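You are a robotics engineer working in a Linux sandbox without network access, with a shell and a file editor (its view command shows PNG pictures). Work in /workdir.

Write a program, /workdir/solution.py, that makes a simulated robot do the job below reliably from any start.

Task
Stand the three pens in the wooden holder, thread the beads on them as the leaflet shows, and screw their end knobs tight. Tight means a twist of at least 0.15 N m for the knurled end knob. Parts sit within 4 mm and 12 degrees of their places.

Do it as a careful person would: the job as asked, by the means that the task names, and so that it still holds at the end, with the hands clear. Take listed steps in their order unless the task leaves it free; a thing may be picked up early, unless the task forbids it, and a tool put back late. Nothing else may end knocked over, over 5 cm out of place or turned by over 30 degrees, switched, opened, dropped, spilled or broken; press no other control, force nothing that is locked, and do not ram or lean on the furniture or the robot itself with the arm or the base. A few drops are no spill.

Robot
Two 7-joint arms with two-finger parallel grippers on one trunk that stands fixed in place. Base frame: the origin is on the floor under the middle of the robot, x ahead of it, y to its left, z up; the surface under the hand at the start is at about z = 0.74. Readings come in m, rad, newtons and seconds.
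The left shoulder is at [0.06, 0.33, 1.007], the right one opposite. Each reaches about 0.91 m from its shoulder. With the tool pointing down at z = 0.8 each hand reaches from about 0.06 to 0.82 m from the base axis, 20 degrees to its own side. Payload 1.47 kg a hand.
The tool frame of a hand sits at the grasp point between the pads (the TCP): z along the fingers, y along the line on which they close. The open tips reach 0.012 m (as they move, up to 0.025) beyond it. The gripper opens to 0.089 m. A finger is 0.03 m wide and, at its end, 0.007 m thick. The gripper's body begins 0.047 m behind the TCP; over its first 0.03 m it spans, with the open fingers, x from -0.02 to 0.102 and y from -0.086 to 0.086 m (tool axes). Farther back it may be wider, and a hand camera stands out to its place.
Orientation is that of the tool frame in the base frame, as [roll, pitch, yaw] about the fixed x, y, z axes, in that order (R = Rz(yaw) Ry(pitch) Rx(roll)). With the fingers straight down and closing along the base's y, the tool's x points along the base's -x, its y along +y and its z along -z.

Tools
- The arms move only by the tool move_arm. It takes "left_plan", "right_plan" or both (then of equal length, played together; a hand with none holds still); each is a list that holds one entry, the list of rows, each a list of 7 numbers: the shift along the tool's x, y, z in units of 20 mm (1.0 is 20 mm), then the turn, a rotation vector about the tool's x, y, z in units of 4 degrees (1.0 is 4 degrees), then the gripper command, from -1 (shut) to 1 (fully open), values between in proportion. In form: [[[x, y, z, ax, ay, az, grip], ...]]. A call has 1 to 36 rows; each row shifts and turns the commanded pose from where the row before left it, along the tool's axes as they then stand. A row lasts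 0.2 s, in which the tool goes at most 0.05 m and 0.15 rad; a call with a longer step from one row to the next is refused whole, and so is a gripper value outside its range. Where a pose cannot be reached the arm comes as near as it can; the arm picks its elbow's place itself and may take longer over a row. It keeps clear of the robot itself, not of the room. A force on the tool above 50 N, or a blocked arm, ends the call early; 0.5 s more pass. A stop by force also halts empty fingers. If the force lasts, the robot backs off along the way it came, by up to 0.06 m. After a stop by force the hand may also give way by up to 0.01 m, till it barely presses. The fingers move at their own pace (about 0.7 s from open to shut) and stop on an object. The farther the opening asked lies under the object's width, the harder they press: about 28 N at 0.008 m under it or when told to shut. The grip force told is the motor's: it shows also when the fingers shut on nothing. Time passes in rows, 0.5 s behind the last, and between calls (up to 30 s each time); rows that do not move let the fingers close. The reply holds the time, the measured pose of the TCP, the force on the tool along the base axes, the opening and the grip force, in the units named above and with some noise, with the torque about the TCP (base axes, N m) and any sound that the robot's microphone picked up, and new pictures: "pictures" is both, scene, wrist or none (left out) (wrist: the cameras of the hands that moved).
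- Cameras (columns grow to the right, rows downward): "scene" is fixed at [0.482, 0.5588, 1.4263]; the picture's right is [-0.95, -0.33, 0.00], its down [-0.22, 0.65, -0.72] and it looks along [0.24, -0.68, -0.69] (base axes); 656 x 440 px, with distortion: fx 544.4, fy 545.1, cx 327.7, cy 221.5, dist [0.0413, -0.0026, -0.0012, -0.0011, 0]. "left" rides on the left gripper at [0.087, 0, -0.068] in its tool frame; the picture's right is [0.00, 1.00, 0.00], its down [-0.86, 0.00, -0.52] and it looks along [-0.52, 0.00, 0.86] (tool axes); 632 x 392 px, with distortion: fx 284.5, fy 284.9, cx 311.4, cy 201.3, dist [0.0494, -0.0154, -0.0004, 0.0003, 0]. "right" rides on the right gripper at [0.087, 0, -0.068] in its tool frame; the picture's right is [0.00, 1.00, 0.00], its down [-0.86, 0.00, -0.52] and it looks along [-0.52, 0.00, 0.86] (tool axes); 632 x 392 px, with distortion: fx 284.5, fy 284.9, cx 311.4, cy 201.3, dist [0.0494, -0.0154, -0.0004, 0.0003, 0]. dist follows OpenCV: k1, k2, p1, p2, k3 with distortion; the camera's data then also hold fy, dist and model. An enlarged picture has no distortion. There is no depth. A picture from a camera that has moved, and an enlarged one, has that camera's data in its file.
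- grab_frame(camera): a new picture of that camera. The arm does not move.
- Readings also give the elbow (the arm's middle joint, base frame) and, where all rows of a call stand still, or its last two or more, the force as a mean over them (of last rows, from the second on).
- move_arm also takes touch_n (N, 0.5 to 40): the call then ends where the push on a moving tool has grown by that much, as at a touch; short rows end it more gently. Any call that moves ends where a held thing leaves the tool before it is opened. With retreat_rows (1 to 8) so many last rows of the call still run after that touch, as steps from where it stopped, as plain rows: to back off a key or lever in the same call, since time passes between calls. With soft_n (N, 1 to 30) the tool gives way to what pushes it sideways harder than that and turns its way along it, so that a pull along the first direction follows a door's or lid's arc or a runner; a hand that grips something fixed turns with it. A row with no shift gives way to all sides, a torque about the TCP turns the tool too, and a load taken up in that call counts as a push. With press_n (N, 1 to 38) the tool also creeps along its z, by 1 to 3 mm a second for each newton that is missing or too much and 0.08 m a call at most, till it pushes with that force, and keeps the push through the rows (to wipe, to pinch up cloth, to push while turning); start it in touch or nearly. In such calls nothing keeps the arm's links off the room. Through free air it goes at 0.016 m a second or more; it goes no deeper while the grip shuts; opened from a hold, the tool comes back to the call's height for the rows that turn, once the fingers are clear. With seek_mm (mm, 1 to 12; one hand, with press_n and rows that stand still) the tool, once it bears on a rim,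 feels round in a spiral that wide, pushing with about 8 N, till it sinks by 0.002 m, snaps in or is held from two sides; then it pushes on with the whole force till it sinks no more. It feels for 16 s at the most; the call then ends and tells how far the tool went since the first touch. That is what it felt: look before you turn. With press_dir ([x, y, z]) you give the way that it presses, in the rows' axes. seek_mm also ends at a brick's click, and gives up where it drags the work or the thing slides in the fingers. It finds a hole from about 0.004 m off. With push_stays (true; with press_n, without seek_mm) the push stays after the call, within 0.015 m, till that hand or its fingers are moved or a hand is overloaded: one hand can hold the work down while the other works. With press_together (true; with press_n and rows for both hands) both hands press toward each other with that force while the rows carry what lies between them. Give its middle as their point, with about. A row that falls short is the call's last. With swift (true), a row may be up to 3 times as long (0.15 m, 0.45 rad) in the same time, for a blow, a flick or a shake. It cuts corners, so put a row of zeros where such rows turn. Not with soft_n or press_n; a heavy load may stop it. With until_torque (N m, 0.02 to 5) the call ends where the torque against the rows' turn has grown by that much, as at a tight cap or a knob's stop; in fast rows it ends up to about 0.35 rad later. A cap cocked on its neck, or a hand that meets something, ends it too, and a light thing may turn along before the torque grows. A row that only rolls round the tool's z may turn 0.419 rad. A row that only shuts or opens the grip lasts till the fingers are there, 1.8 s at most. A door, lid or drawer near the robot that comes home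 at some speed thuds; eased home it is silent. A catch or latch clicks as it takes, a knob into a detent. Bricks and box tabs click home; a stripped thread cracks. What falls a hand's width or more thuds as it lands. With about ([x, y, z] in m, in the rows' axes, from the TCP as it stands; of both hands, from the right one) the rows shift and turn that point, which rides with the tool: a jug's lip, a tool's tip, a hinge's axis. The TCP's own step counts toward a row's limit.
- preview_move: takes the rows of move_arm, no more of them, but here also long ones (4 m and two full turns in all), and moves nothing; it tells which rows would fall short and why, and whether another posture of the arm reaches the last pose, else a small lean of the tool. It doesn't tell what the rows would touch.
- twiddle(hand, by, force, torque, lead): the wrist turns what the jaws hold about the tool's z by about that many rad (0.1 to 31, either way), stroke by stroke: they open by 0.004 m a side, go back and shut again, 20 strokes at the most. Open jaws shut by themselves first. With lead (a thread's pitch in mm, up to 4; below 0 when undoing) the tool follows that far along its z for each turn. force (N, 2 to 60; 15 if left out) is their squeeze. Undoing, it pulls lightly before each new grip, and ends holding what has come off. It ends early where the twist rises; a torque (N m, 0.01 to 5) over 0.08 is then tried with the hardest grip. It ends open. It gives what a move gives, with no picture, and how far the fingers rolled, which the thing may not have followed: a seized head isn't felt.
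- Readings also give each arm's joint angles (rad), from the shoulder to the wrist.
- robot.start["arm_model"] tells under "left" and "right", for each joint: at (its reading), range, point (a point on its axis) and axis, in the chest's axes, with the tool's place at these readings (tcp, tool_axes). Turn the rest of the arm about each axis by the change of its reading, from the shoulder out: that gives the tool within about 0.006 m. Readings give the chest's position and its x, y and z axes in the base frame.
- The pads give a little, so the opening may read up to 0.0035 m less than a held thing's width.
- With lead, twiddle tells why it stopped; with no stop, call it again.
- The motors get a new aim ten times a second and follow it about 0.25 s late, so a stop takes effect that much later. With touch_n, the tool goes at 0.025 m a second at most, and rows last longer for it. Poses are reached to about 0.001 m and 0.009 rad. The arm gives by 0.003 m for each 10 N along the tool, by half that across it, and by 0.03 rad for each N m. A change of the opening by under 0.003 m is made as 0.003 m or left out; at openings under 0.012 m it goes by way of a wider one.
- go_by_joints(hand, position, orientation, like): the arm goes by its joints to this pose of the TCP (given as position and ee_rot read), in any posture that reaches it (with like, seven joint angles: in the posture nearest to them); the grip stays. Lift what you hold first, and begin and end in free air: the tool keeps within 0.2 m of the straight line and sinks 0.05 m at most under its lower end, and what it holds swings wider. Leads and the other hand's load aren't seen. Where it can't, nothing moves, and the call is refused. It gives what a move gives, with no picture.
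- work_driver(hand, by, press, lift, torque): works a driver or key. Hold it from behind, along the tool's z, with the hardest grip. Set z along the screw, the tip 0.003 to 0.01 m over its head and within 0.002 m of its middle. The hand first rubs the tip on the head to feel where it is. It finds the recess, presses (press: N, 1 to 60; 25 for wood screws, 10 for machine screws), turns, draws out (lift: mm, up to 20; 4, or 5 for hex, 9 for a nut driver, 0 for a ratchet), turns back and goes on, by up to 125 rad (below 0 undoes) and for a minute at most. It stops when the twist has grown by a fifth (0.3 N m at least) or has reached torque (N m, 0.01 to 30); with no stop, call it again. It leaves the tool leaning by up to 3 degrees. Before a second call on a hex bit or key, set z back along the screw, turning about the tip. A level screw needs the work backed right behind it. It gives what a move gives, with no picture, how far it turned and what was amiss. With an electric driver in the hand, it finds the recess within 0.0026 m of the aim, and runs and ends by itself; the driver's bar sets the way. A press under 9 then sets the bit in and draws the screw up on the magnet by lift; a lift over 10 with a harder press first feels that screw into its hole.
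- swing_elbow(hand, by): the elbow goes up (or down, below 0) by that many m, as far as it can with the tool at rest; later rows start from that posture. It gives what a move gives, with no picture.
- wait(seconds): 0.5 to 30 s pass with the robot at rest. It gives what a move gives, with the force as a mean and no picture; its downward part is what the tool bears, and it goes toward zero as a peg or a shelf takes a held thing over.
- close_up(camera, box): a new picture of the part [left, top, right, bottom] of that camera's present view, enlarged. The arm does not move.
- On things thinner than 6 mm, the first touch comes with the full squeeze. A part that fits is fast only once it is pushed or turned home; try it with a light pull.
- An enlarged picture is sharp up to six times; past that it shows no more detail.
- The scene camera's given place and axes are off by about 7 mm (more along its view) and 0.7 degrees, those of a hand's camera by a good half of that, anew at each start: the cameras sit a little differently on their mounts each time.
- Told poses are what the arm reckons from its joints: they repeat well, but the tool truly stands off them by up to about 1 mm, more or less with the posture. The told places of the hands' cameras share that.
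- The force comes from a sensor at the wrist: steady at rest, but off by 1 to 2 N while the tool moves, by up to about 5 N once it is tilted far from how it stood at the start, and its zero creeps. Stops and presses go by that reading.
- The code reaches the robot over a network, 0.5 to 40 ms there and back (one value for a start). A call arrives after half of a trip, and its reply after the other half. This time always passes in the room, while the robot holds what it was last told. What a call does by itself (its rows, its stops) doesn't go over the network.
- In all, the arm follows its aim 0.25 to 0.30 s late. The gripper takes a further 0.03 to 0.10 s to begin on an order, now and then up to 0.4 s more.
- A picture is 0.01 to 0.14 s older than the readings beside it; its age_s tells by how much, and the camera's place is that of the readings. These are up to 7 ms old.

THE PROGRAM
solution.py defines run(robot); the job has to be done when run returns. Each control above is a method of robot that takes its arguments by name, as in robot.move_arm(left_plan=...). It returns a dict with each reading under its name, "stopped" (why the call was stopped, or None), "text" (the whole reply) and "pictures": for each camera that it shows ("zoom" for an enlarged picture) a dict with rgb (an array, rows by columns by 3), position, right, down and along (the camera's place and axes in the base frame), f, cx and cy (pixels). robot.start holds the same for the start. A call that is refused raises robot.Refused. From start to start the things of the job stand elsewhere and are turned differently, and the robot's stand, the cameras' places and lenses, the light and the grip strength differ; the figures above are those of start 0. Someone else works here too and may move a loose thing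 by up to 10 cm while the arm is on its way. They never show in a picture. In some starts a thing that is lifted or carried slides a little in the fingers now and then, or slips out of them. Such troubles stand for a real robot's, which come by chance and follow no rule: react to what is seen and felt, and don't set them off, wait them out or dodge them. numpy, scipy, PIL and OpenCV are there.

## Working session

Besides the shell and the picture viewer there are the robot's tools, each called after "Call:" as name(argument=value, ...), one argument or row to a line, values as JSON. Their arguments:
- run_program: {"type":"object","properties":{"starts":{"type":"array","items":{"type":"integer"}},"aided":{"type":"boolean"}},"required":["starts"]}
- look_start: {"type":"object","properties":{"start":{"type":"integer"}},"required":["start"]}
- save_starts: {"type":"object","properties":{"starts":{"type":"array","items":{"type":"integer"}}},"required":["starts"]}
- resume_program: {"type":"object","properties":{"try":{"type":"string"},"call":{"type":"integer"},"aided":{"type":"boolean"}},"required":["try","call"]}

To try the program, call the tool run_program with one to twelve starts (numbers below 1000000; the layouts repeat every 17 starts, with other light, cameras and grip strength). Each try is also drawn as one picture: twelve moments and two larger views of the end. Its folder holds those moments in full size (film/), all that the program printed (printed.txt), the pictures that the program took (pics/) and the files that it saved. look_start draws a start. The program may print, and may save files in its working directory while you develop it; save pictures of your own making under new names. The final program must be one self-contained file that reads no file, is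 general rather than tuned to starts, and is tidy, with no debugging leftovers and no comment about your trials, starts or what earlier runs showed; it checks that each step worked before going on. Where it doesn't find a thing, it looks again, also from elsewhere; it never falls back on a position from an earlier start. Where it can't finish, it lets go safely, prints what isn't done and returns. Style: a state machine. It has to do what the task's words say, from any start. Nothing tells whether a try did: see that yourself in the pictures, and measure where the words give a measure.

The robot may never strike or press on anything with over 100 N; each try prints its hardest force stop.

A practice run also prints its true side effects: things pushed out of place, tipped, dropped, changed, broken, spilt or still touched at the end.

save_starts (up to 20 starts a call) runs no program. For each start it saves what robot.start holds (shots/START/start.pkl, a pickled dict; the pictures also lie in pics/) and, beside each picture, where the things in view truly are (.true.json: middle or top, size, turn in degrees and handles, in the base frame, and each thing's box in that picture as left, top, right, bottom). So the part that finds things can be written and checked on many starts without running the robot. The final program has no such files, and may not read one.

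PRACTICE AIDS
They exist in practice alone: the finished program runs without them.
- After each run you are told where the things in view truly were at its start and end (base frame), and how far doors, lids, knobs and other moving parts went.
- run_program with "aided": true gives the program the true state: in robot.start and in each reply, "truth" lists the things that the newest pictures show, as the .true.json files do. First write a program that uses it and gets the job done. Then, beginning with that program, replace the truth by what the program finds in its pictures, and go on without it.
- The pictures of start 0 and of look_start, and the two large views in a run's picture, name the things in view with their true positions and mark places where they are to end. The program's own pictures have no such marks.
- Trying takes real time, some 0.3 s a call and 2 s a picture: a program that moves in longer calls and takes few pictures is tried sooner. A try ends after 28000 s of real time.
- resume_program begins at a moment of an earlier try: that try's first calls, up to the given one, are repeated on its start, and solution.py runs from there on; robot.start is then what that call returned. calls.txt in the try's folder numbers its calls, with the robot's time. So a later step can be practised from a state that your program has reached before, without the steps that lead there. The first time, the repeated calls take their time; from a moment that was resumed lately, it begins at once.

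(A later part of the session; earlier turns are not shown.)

View /workdir/runs/037_start1016/film.png

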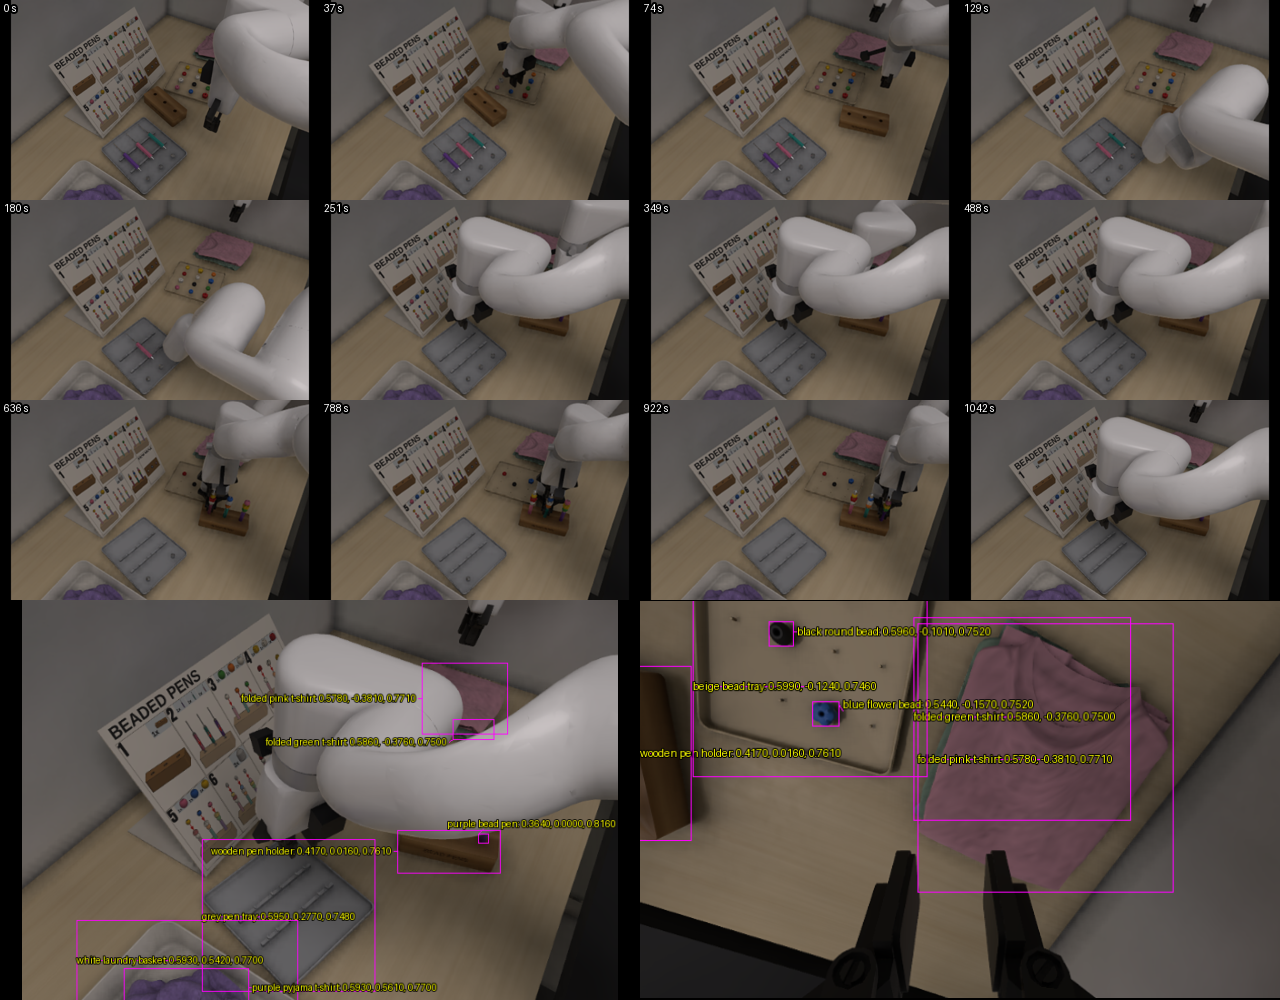

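```bash
cd /workdir; ls; ls dev; wc -l dev/p*.py; ls runs | tail -15; cat runs/037_start1000/printed.txt; ls runs/037_start1000/pics | head -40
```

```text
dev
dev_backup_026
dev_backup_029
dev_backup_030
dev_backup_031
dev_backup_037
mont.py
pics
runs
shots
solution.py
start0
tile.py
tilelog.py
v
a1.py
a2.py
base0.py
build.py
e1.py
e2.py
e3.py
e4.py
e5.py
e6.py
e7.py
ed.py
fix.pkl
harness.py
k1.py
k2.py
k3.py
kin.py
lib.py
lint.py
p1_geom.py
p2_view.py
p3_holder.py
p4_parts.py
p5_hand.py
p6_bench.py
p7_job.py
rec.py
show.py
slides.py
t1.py
t10.py
t11.py
t12.py
t13.py
t14.py
t15.py
t16.py
t17.py
t18.py
t19.py
t2.py
t20.py
t21.py
t22.py
t23.py
t24.py
t25.py
t26.py
t27.py
t28.py
t29.py
t3.py
t30.py
t31.py
t32.py
t4.py
t5.py
t6.py
t7.py
t8.py
t9.py
tools.py
x1.py
x2.py
x3.py
x4.py
x4a.py
x5.py
   107 dev/p1_geom.py
   314 dev/p2_view.py
   145 dev/p3_holder.py
   267 dev/p4_parts.py
   242 dev/p5_hand.py
   449 dev/p6_bench.py
   553 dev/p7_job.py
  2077 total
031_start40
031_start46
032_start21
033_start20
033_start33
033_start46
034_start21
035_start28
036_start28
037_start1000
037_start1002
037_start1005
037_start1007
037_start1014
037_start1016
Trouble: the holes of the holder were not seen well.
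Trouble: the holes of the holder were not seen well.
Trouble: the holes of the holder were not seen well.
Trouble: the holes of the holder were not seen well.
All three pens are done.
000_left.json
000_left.png
000_right.json
000_right.png
000_scene.json
000_scene.png
005_left.json
005_left.png
011_right.json
011_right.png
016_right.json
016_right.png
018_right.json
018_right.png
021_zoom.json
021_zoom.png
023_zoom.json
023_zoom.png
026_zoom.json
026_zoom.png
028_zoom.json
028_zoom.png
031_zoom.json
031_zoom.png
034_right.json
034_right.png
045_right.json
045_right.png
048_zoom.json
048_zoom.png
050_zoom.json
050_zoom.png
053_zoom.json
053_zoom.png
055_zoom.json
055_zoom.png
058_zoom.json
058_zoom.png
063_zoom.json
063_zoom.png
```

```bash
cd /workdir; cat dev/p7_job.py
```

```text
# ------------------------------------------------------------------ the job

TOUCH = 4.0                 # N
SNUG = 0.09                 # N m
TIGHT = 0.16                # N m, with a margin over the 0.15 that is asked
KNOB_GRIP = 17.5 * MM       # the TCP's height over the knob's middle, with the fingertips on the knob alone
LOW_KNOB_GRIPS = np.array([14.5, 14.0, 13.5]) * MM      # and with them on the top bead's shoulder too
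SWING = 150 * DEG           # how far the wrist turns to each side
BARREL_GRIP = HOLDER_TOP + 0.03
MOST_SLIDE = 14 * MM        # how far a pen may be left to slide home by itself
BY_FLATS = 12.4 * MM        # a grip narrower than this has the barrel by its flats
CLUTTER_TOP = TABLE + 0.068
BARE_STRIP = 0.435          # the table is free of clutter up to this x
NUDGES = np.array([[0, 0, 0], [0, 0, 0], [1, 0, 0], [-1, 0, 0], [0, 1, 0], [0, -1, 0]]) * 1.3 * MM
MOST_TROUBLES = 18          # for one step


class Job(Bench):
    """The state machine. Each state is a method that gives the next state or raises Trouble."""

    def __init__(self, robot):
        super().__init__(robot)
        self.part = None
        self.ready = False          # the holder is at the work spot and both cameras are calibrated
        self.troubles = 0
        self.doubts = []            # what could not be shown to be done

    def run(self):
        state = self.survey
        while state:
            try:
                state = state()
            except Trouble as trouble:
                print(f'Trouble: {trouble}.')
                self.troubles += 1
                state = self.recover if self.troubles <= MOST_TROUBLES else self.give_up

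    # ---- the holder

    def survey(self):
        """Look over the table and learn its colour in each camera."""
        for hand in self.hands:
            hand.opening = 0.02
            self.park(hand)
            hand.go(Pose([0.54, 0.2 * hand.side, 0.99], tool_axes(0, 25 * DEG)))
            view = hand.look()
            patch = np.mgrid[0.36:0.5:0.01, -0.3:0.3:0.01, TABLE:1].reshape(3, -1).T
            hand.table = np.median(view.colours(patch), 0)
        return self.find_holder

    def find_holder(self):
        far, near = (0.58, 31), (0.42, 15)
        for x, pitch in (near, far, (0.5, 20)) if self.ready else (far, near, (0.6, 45)):
            for hand in (self.right, self.left):
                self.use(hand)
                self.travel(hand, Pose([x, 0.08 * hand.side, 0.99], tool_axes(0, pitch * DEG)), 0.95)
                holder = spot_holder(hand.look())
                if holder:
                    self.accept_holder(holder)
                    self.holder_lost = False
                    return self.next_part if self.ready else self.fetch_holder
        raise Trouble('the holder is not in sight')

    def fetch_holder(self):
        """Set the holder down near the robot, where both hands reach it from above and from the side."""
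        if self.holder_is_handy():
            return self.calibrate
        spot = self.clear_spot(self.hand, WORK_SPOT, HOLDER_SIZE,
                               (np.arange(-15, 11, 5) * MM, np.arange(-70, 71, 10) * MM))
        hand, grip, goal = self.plan_carry(spot)
        self.use(hand)
        self.calibrate_on_holder(hand, hand.outward(self.holder.p))
        hand.opening = FULL_OPENING
        self.travel(hand, (self.holder * grip).shifted(UP * 0.055))
        self.track_holder(hand)
        hand.go((self.holder * grip).shifted(UP * 0.035))
        hand.go(self.holder * grip, step=0.005, touch_n=8)
        hand.grip(0)
        if abs(hand.width - HOLDER_SIZE[1]) > 4 * MM:
            raise Trouble('the holder is not in the fingers')
        lift = UP * 0.03
        between = Pose(0.3 * self.holder.p + 0.7 * goal.p, self.holder.R)
        hand.go(hand.aim.shifted(lift), step=0.006)
        hand.go((between * grip).shifted(lift), (goal * grip).shifted(lift), step=0.02)
        hand.move((goal * grip).shifted(-3 * MM * UP), step=0.004, touch_n=TOUCH + 2)
        hand.grip(FULL_OPENING)
        hand.rise(HOLDER_TOP + 0.06)
        self.holder = goal
        self.track_holder(hand, np.inf)
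        if not self.holder_is_handy():
            raise Trouble('the holder has not come to the work spot')
        return self.calibrate

    def calibrate(self):
        """Calibrate both cameras at the work spot and tell the holder's front by its lettering."""
        ink = {1: 0.0, -1: 0.0}
        for hand in (self.hand, self.other(self.hand)):
            self.use(hand)
            for view in self.calibrate_on_holder(hand, self.row):
                aside = self.holder.local(view.eye)[1]
                if abs(aside) > 0.08:
                    side = int(np.sign(aside))
                    ink[side] = max(ink[side], lettering(view, self.holder, side))
        print('   ink', ink)  #DBG
        if max(ink.values()) < 1.5 * min(ink.values()):
            raise Trouble('the lettering of the holder was not seen')
        if ink[1] > ink[-1]:
            self.holder = self.holder * upright([0, 0, 0], np.pi)
        # The pens go in from the near end on, so that the hand never passes one that stands.
        self.parts[:3] = sorted(self.parts[:3], key=lambda pen: self.on_axis(pen, TABLE)[0])
        self.ready, self.troubles = True, 0
        return self.next_part

    # ---- fetching a part

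    def next_part(self):
        part = next((part for part in self.parts if not part.done), None)
        if part is not self.part:
            self.part, self.troubles = part, 0
        if part is None:
            return self.finish
        if not self.parts[0].placed and not self.holder_is_handy():
            self.ready = False
            return self.fetch_holder
        for hand in self.hands:
            if hand.held:
                self.use(hand)
                return self.after_pick()
        return self.check_part if part.placed else self.find_part

    def find_part(self):
        part = self.part
        for hand, point in self.lookouts(part):
            pitch = np.interp(point[0], (0.5, 0.7), (5, 20)) * DEG
            pose = hand.viewpoint(at_height(point, TABLE), hand.outward(point) / 2, 0.30, down=-0.2, pitch=pitch)
            if pose is None:
                continue
            self.use(hand)
            hand.opening = 0.02
            self.travel(hand, pose)
            hand.unwind()
            sightings = self.see_turned(hand, part, point) if part.shape else self.see_pen(hand, part)
            for part.pose, part.view in sightings:
                for taker in (hand, self.other(hand)) if part.shape else self.hands:
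                    if self.grasp_for(taker, part):
                        self.note_place(part)
                        self.use(taker)
                        return self.pick_turned if part.shape else self.pick_pen
        self.troubles += 5
        raise Trouble(f'the {part.name} is nowhere in sight and in reach')

    def pick_pen(self):
        hand, part = self.hand, self.part
        hand.opening = 0.018 if part.tried else 0.026
        self.travel(hand, hand.raised(self.grasp_for(hand, part), part.pose.p[2] + 0.04))
        self.refit_pen(hand, part)
        grasp = self.grasp_for(hand, part)
        if grasp is None:
            raise Trouble(f'the {part.name} cannot be reached')
        hand.go(grasp.shifted(UP * 0.02))
        if hand.move(grasp, step=0.004, touch_n=TOUCH + 2) and hand.pose.p[2] > grasp.p[2] + 2 * MM:
            part.tried.append(hand.azimuth(grasp))
            raise Trouble(f'the fingers met something beside the {part.name}')
        self.refit_pen(hand, part)
        hand.grip(0)
        if not 10.5 * MM < hand.width < 15 * MM:
            raise Trouble(f'the {part.name} is not in the fingers')
        held = hand.pose.inverse() * part.pose
        hand.held, part.tried = Pose(held.p * [1, 0, 1], frame_along(held.axis * [1, 0, 1], [0, 0, -1])), []
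        hand.rise(LOW_TRAVEL + 0.01)
        return self.after_pick()

    def pick_turned(self):
        hand, part = self.hand, self.part
        half = part.shape.half_width(part.pose)
        hand.opening = 2 * (half + PICK_PLAY)
        grasp, obstacles = self.turned_grasp(hand, part), self.obstacles()
        grip = grasp.shifted(-part.pose.p)
        behind = grasp.shifted(-OVERHEAD * heading(hand.azimuth(grasp)))
        overheads = [behind.shifted(-back * grasp.axis) for back in (0.035, 0.09, 0.17)]
        self.travel(hand, next((pose for pose in overheads
                                if hand.can_reach(pose) and hand.clearance(pose, obstacles) > 0.01), overheads[-1]))
        overhead = self.refit_turned(hand, part)
        if part.pose.axis[2] < 0.9:
            grip = (self.turned_grasp(hand, part) or grasp).shifted(-part.pose.p)
        part.tried.append(hand.azimuth(grip.shifted(part.pose.p)))
        print('   grasp', hand.name, round(part.tried[-1] / DEG), grip.local([0, 0, 0]) / MM, grip.axis)  #DBG
        self.travel(hand, grip.shifted(part.pose.p + UP * 0.024), TABLE + 0.05)
        self.refit_turned(hand, part, overhead)
        grasp = grip.shifted(part.pose.p)
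        hand.go(grasp.shifted(UP * 0.017), settle=0)
        stopped = hand.move(grasp, step=0.004, touch_n=TOUCH)
        short = hand.pose.p[2] - grasp.p[2] if stopped else 0.0
        # A part that is hemmed in from all sides is at last taken by the fingertips and set down in the open.
        if short > (1.5 * MM if len(part.tried) < 3 else 9 * MM):
            raise Trouble(f'the fingers met something beside the {part.name}')
        hand.grip(0)
        if not 10 * MM < hand.width < 2 * half + 2.5 * MM:
            raise Trouble(f'the {part.name} is not in the fingers')
        held = hand.pose.inverse() * part.pose
        if part.shape is not KNOB and held.axis[0] < -0.8:
            held = other_way_up(held)
        hand.held, hand.unsure, part.tried = Pose(held.p * [1, 0, 1], held.R), short > 1.5 * MM, []
        hand.rise(LOW_TRAVEL)
        return self.after_pick()

    def after_pick(self):
        """The state that suits the way in which the hand holds the part."""
        hand, part = self.hand, self.part
        axis = hand.held.axis
        if hand.unsure:
            return self.lay_down
        if part.shape is None:
            return self.stand_pen if hand is self.left and axis[0] > 0.9 and -0.45 < axis[2] < 0.06 else self.lay_down
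        if axis[2] > -0.88:
            return self.lay_down
        return self.start_knob if part.shape is KNOB else self.thread_bead

    def turned_rest(self, hand):
        """A bare spot for the held bead or knob, and the tool's axes that leave it as upright as can be."""
        shifts = np.arange(-20, 61, 10) * MM, np.arange(-30, 81, 10) * MM * hand.side
        wanted = upright([0.37, self.holder.p[1] + 0.16 * hand.side, TABLE])
        spot = self.clear_spot(hand, wanted, [0.05, 0.05], shifts).p
        axis = hand.held.axis
        tilt = np.arctan2(axis[0], -axis[2]) * (abs(axis[1]) < 0.7)
        pitch = np.clip(tilt + 2 * np.pi * (tilt < -2), -12 * DEG, 63 * DEG)
        if pitch > 25 * DEG:
            azimuth = -100 * DEG * hand.side
            self.come_sideways(hand, at_height(spot, 0.88), azimuth)
        else:
            # What tilt is left is turned to the front, from where the next grasp can take it up.
            leaning = tool_axes(0.0, pitch) @ axis
            azimuth = np.clip(-bearing(leaning), -70 * DEG, 70 * DEG) * (leaning[2] < 0.9)
        return spot, tool_axes(azimuth, pitch)

    def pen_rest(self, hand):
        """A bare spot for the held pen, and the tool's axes that leave it level and easy for the left hand."""
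        shifts = np.arange(-20, 61, 10) * MM, np.arange(0, 81, 10) * MM
        wanted = upright([0.39, self.holder.p[1] + 0.18, TABLE], 60 * DEG)
        spot = self.clear_spot(hand, wanted, [0.16, 0.05], shifts).p
        way = np.sign(hand.held.axis[0])
        azimuth = 60 * DEG if way > 0 else -120 * DEG if hand is self.left else 180 * DEG
        return spot, tool_axes(azimuth, np.clip(np.arcsin(way * hand.held.axis[2]), -0.25, 0.25))

    def lay_down(self):
        """Set the held part on the bare table, to take it anew."""
        hand, part = self.hand, self.part
        self.troubles += 1
        spot, axes = self.turned_rest(hand) if part.shape else self.pen_rest(hand)
        body = hand.held(part.shape.surface[::7] if part.shape else PEN_CORNERS)
        lowest = (np.vstack([body, [[x, 0, FINGERTIP + MM] for x in (-0.015, 0.015)]]) @ axes[2]).min()
        down = Pose(spot - at_height(axes @ body.mean(0), lowest), axes)
        self.travel(hand, down.shifted(UP * 0.05))
        hand.move(down.shifted(-MM * UP), step=0.003, touch_n=TOUCH if part.shape else 2 * TOUCH)
        hand.grip(hand.width + 2 * PLAY)
        hand.held, hand.unsure, part.near = None, False, spot
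        hand.go(hand.aim.shifted(UP * 0.03), step=0.006)
        self.withdraw(hand)
        return self.find_part if self.troubles <= MOST_TROUBLES else self.give_up

    # ---- pens

    def seated_pen_pose(self, hand):
        """The tool pose with the held pen home in its hole, the hand coming from its own side.

        The barrel's corners meet those of the hole, be it held by them or by its flats. Where the wrist
        would then hang low among the other things on the table, it is brought over the bare strip at the front.
        """
        pen = min((upright(self.on_axis(self.part, PEN_SEATED), self.row + k * 60 * DEG) for k in range(6)),
                  key=lambda pen: abs(wrap(bearing((pen * hand.held.inverse()).axis) + 115 * DEG)))
        for spin in np.arange(30 if hand.width < BY_FLATS else 0, 46, 2) * DEG:
            pose = pen * upright([0, 0, 0], spin) * hand.held.inverse()
            wrist = pose([0, 0, -WRIST_BACK])
            if wrist[2] + MOST_SLIDE > CLUTTER_TOP + WRIST_RADIUS or wrist[0] < BARE_STRIP - WRIST_RADIUS:
                break
        return pose

    def beside_hole(self, part):
        """Where the left hand waits, and from where it looks, when it works on that hole."""
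        azimuth = self.row - 120 * DEG
        return self.on_axis(part, 0.87) - 0.115 * heading(azimuth) + [0.05, 0, 0], azimuth

    def stand_pen(self):
        hand, part = self.hand, self.part
        depth = HOLDER_TOP - PEN_SEATED
        waiting, azimuth = self.beside_hole(part)
        self.come_sideways(hand, waiting, azimuth)
        self.track_holder(hand)
        hand.go(Pose(waiting, self.seated_pen_pose(hand).R))
        hand.lift_elbow(0.42)
        self.measure_pen(hand, part)
        if self.after_pick() != self.stand_pen:
            return self.lay_down
        hand.go(self.seated_pen_pose(hand).shifted(UP * (depth + 0.018)))
        self.measure_pen(hand, part)
        hole = self.holder * Pose(HOLES[part.hole])
        fit = Fit([hand.look(hole.p, 0.06)], hole_outline, hole, spread(2, 2, 0.1, 0.01, 1), behind_fingers)
        print('   hole', (fit.pose.p - hole.p) / MM, round(fit.share, 2), fit.count, hand.read('joint angles'))  #DBG
        if fit.count > 8 and fit.share < 0.3:
            raise Trouble('the hole is not under the pen')
        seated = self.seated_pen_pose(hand)
        # A hand that lies nearly level stays clear of the table and lets the pen slide the last bit.
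        short = np.clip(max(TABLE + 0.028 - seated([BODY_BLOCK[0], 0, BODY_BLOCK[5]])[2],
                            CLUTTER_TOP + WRIST_RADIUS - seated([0, 0, -WRIST_BACK])[2]), 0, MOST_SLIDE)
        hand.go(seated.shifted(UP * (depth + 0.003)), step=0.01)
        part.placed = True
        hand.move(seated.shifted(UP * short), step=0.003, touch_n=TOUCH)
        print('   seated', 'stopped' if hand.reading['stopped'] else None, round(short / MM), round(bearing(seated.axis) / DEG), (hand.pose.p - seated.p) / MM, hand.read('contact_force'))  #DBG
        height = hand.pose.p[2] - seated.p[2]
        if height > ON_RIM + 6 * MM or (height > short + 2 * MM and not self.rock_pen(hand, part)):
            raise Trouble(f'the {part.name} does not go into its hole')
        hand.grip(0.03)
        hand.held = None
        hand.go((hand.aim * Pose([0, 0, -0.035])).shifted(UP * 0.03), step=0.012)
        hand.go(Pose(waiting, seated.R), Pose(waiting, tool_axes(azimuth, 45 * DEG)))
        return self.check_part

    def rock_pen(self, hand, part):
        """With the barrel caught on the hole's rim, hold the pen loosely and circle till it slides home."""
        middle = hand.aim
        hand.grip(0.017)
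        for radius in np.array([3, 4, 3, 4, 5]) * MM:
            hand.go(*[middle.shifted(radius * heading(k * np.pi / 4)) for k in range(9)], middle)
            if self.see_standing(hand, part):
                return True
        hand.grip(0)
        hand.unsure = True
        return False

    # ---- beads and knobs

    def over_rod(self, hand, rod, gap):
        """The tool pose that holds the part upright, with its foot that far above the rod's top."""
        axes = tool_axes(self.row)
        axis = axes @ hand.held.axis
        axes = turn(unit(np.cross(axis, UP)) * angle_between(axis, UP)) @ axes
        return Pose(rod + UP * (gap + PART_HEIGHT / 2) - axes @ hand.held.p, axes)

    def bring_over_rod(self, hand, part):
        """Bring the held part just over its rod; gives the rod's top."""
        aside = 7 * NUDGES[self.troubles % len(NUDGES)] - OVERHEAD * heading(self.row)
        self.travel(hand, self.over_rod(hand, self.on_axis(part, ROD_TOP) + aside, 0.028))
        self.track_holder(hand)
        rod = self.see_rod(hand, part) + NUDGES[part.misses % len(NUDGES)]
        for gaps, step in (((0.02, 0.008), 0.015), ((0.003,), 0.005)):
            self.measure_turned(hand, part)
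            if self.after_pick() == self.lay_down:
                raise Trouble(f'the {part.name} has tipped in the fingers')
            hand.go(*[self.over_rod(hand, rod, gap) for gap in gaps], step=step)
        print('   miss', (hand.pose.p - self.over_rod(hand, rod, 0).p) / MM)  #DBG
        part.placed = True
        return rod

    def thread_bead(self):
        hand, part = self.hand, self.part
        rod = self.bring_over_rod(hand, part)
        if hand.move(self.over_rod(hand, rod, -7 * MM), step=0.002, settle=0, touch_n=TOUCH):
            part.misses += 1
            raise Trouble(f'the {part.name} does not go onto the rod')
        home = self.over_rod(hand, self.on_axis(part, ROD_TOP), part.seat - PART_HEIGHT / 2 - ROD_TOP)
        touched = (hand.move(home.shifted(2 * MM * UP), step=0.005, settle=0, touch_n=TOUCH + 2)
                   or hand.move(home.shifted(-5 * MM * UP), step=0.0015, touch_n=TOUCH))
        print('   home', touched and touched[:20], (hand.pose.p - home.p) / MM, hand.read('contact_force'))  #DBG
        if not touched and hand.holding:
            raise Trouble(f'there is no pen under the {part.name}')
        hand.grip(2 * (part.shape.radius + PLAY))
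        hand.held = None
        hand.rise(ROD_TOP + FINGERTIP + 0.025)
        return self.check_part

    def start_knob(self):
        """Put the knob on the rod's end and turn it till its thread has taken."""
        hand, part = self.hand, self.part
        rod = self.bring_over_rod(hand, part)
        hand.move(self.over_rod(hand, rod, -6 * MM), step=0.001, settle=0, touch_n=3)
        depth = self.over_rod(hand, rod, 0).p[2] - hand.pose.p[2]
        print('   depth', round(depth / MM, 2), (hand.pose.p - self.over_rod(hand, rod, 0).p) / MM)  #DBG
        if not (0.5 * MM < depth < 5 * MM and hand.holding and self.off_the_beads(hand, part) < 3 * MM):
            part.misses += 1
            raise Trouble('the knob does not go onto the rod')
        start = hand.aim.shifted(-0.5 * MM * UP)
        axis = upright(start(hand.held.p))
        part.turned = min(np.pi, hand.twist(start) + 130 * DEG)
        hand.go(*[axis * upright([0, 0, 0], -angle) * axis.inverse() * start
                  for angle in np.linspace(0, part.turned, 8)[1:]])
        hand.grip(2 * (KNOB.radius + PLAY))
        hand.held = None
        hand.rise(ROD_TOP + FINGERTIP + 0.025)
        return self.check_part

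    def hold_pen(self):
        """The right hand takes the barrel by its flats, so that the twist does not turn the holder."""
        hand, part = self.right, self.part
        self.use(hand)
        azimuth = self.row + 90 * DEG
        waiting = self.on_axis(part, 0.88) - 0.13 * heading(azimuth)
        hand.opening = 0.028
        self.come_sideways(hand, waiting, azimuth)
        self.track_holder(hand)
        axes = tool_axes(azimuth, 82 * DEG)
        grip = Pose(self.on_axis(part, BARREL_GRIP) - 0.015 * axes[:, 2], axes)
        hand.go(Pose(waiting, axes), grip * Pose([0, 0, -0.04]))
        hand.go(grip, step=0.005, touch_n=TOUCH + 2)
        hand.grip(0)
        print('   keeper', hand.width, hand.read('contact_force'), hand.read('joint angles'), hand.read('elbow'))  #DBG
        if not 10 * MM < hand.width < 15 * MM:
            raise Trouble('the pen is not between the fingers')
        return self.run_down

    def on_knob(self, hand, height):
        """The tool pose at the start of a stroke, that high over the seated knob's middle."""
        point = self.part.pose.p + UP * height
        return Pose(point, tool_axes(hand.outward(point) + SWING))

    def stroke(self, height, torque):
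        """Wind back, take the knob and turn it; tells whether it withstood that torque."""
        hand = self.left
        hand.roll(hand.twist(hand.aim) - SWING)
        hand.go(self.on_knob(hand, height), step=0.004, touch_n=TOUCH + 2)
        hand.grip(0)
        width = hand.width
        if abs(width - 2 * KNOB.radius) > 4 * MM:
            raise Trouble('the knob is not between the fingers')
        turned, stopped = hand.roll(2 * SWING, push=THREAD_PITCH, until_torque=torque)
        print('   stroke', round(height / MM, 1), torque, 'turned', round(turned / DEG), round(self.part.turned + turned, 1), stopped and stopped[28:60], 'w', width, hand.width, 'z', round((hand.pose.p[2] - self.part.seat) / MM, 1), hand.read('ft_torque')[2], hand.read('contact_force'), hand.read('grasp_force'), knob_truth(self))  #DBG
        hand.grip(2 * (KNOB.radius + PLAY))
        self.part.turned += turned
        return bool(stopped) and 'torque' in stopped and width < 2 * KNOB.radius + MM

    def run_down(self):
        """The left hand turns the knob stroke by stroke till it meets the beads."""
        hand = self.hand = self.left
        part = self.part
        part.pose = upright(self.on_axis(part, part.seat))
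        hand.opening = 2 * (KNOB.radius + PLAY)
        self.travel(hand, self.on_knob(hand, 0.045), 0.94)
        knob = self.see_threaded(hand, part)
        if knob is None:
            raise Trouble('the knob is not on its pen')
        ray = knob.p - hand.camera.p
        part.pose = upright(at_height(knob.p + ray * (part.seat + part.proud - knob.p[2]) / ray[2], part.seat))
        last = part.turned + 1.6 * 2 * np.pi * THREAD_TRAVEL / THREAD_PITCH
        while part.turned < last:
            if self.stroke(KNOB_GRIP + part.proud, SNUG):
                return self.tighten_knob
        part.turned = 0.0
        raise Trouble('the knob does not run down')

    def tighten_knob(self):
        """Turn the knob home with the fingertips holding the top bead down, then try its twist."""
        for height in LOW_KNOB_GRIPS:
            self.stroke(height, TIGHT)
        if not any(self.stroke(KNOB_GRIP, TIGHT) for _ in range(3)):
            if not self.stroke(KNOB_GRIP, SNUG):
                raise Trouble('the knob does not come tight')
            self.doubts.append(f'the full twist of the {self.part.name}, on which the fingers slip')
        self.part.done = True
        self.left.rise(ROD_TOP + FINGERTIP + 0.05)
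        self.park(self.left)
        self.withdraw(self.right)
        return self.next_part

    # ---- checks, troubles and the end

    def check_part(self):
        """See whether the part is where the leaflet has it."""
        part = self.part
        if part.shape:
            hand = self.hand
            self.use(hand)
            above = self.on_axis(part, ROD_TOP + FINGERTIP + 0.025)
            if norm(hand.aim.p - above) > 0.012:
                self.travel(hand, Pose(above, tool_axes(self.row)))
            part.placed = self.see_threaded(hand, part) is not None
        else:
            hand = self.left
            self.use(hand)
            waiting, azimuth = self.beside_hole(part)
            if norm(hand.aim.p - waiting) > 0.012:
                self.come_sideways(hand, waiting, azimuth)
            self.track_holder(hand)
            part.placed = self.see_standing(hand, part)
            self.withdraw(hand)
        if not part.placed:
            part.near, part.turned = self.on_axis(part, TABLE), 0.0
            raise Trouble(f'the {part.name} is not in its place')
        if part.shape is KNOB:
            return self.hold_pen
        part.done = True
        return self.next_part

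    def withdraw(self, hand):
        """Bring the hand out of whatever it was doing, into free air with the fingers down."""
        if hand.opening == 0 and not hand.held:
            if hand.width > 0.05:
                hand.move(hand.aim.shifted(-0.04 * UP), step=0.004, touch_n=TOUCH + 2)
            hand.grip(min(max(hand.width + 2.4 * PLAY, 0.028), FULL_OPENING))
        if hand.level:
            if hand.held or hand is self.left:
                hand.go(hand.aim.shifted(UP * max(0.0, (0.865 if hand.held else 0.84) - hand.aim.p[2])), step=0.008)
            if self.holder and norm((hand.aim.p - self.holder.p)[:2]) < 0.11:
                hand.back_off(0.07)
            hand.rise(0.88)
            hand.go(Pose(hand.aim.p, tool_axes(hand.azimuth(hand.aim))))
        elif self.holder and hand.clearance(hand.aim, self.obstacles()) < 0.02:
            hand.rise(ROD_TOP + FINGERTIP + 0.03)
        else:
            hand.rise(LOW_TRAVEL + 0.01)

    def recover(self):
        """Take stock after a trouble: keep what is still held, get clear, and go on from what is seen."""
        for hand in self.hands:
            if hand.held and hand.holding:
                self.part.placed = False
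            elif hand.held:
                self.part.near = hand.pose(hand.held.p if self.part.shape else [0, 0, 0])
                hand.held, hand.unsure = None, False
            self.withdraw(hand)
            if self.troubles > 2 or self.other(hand).level:
                self.park(hand)
        if not self.ready or self.holder_lost:
            return self.find_holder
        return self.next_part

    def give_up(self):
        """Set down what is held and leave the rest as it is."""
        for hand in self.hands:
            try:
                if hand.held and hand.holding:
                    self.withdraw(hand)
                    self.travel(hand, Pose([0.38, 0.2 * hand.side, LOW_TRAVEL], tool_axes(0.0)))
                    hand.move(hand.aim.shifted((TABLE + FINGERTIP - LOW_TRAVEL) * UP), step=0.003, touch_n=TOUCH)
                hand.held = None
                self.withdraw(hand)
            except Trouble as trouble:
                print(f'Trouble: {trouble}.')
        return self.finish

    def finish(self):
        for hand in self.hands:
            try:
                self.park(hand)
            except Trouble as trouble:
                print(f'Trouble: {trouble}.')
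        left_over = [part.name for part in self.parts if not part.done] + self.doubts
        print('Not done: ' + '; '.join(left_over) + '.' if left_over else 'All three pens are done.')
        return None


def run(robot):
    Job(robot).run()
```

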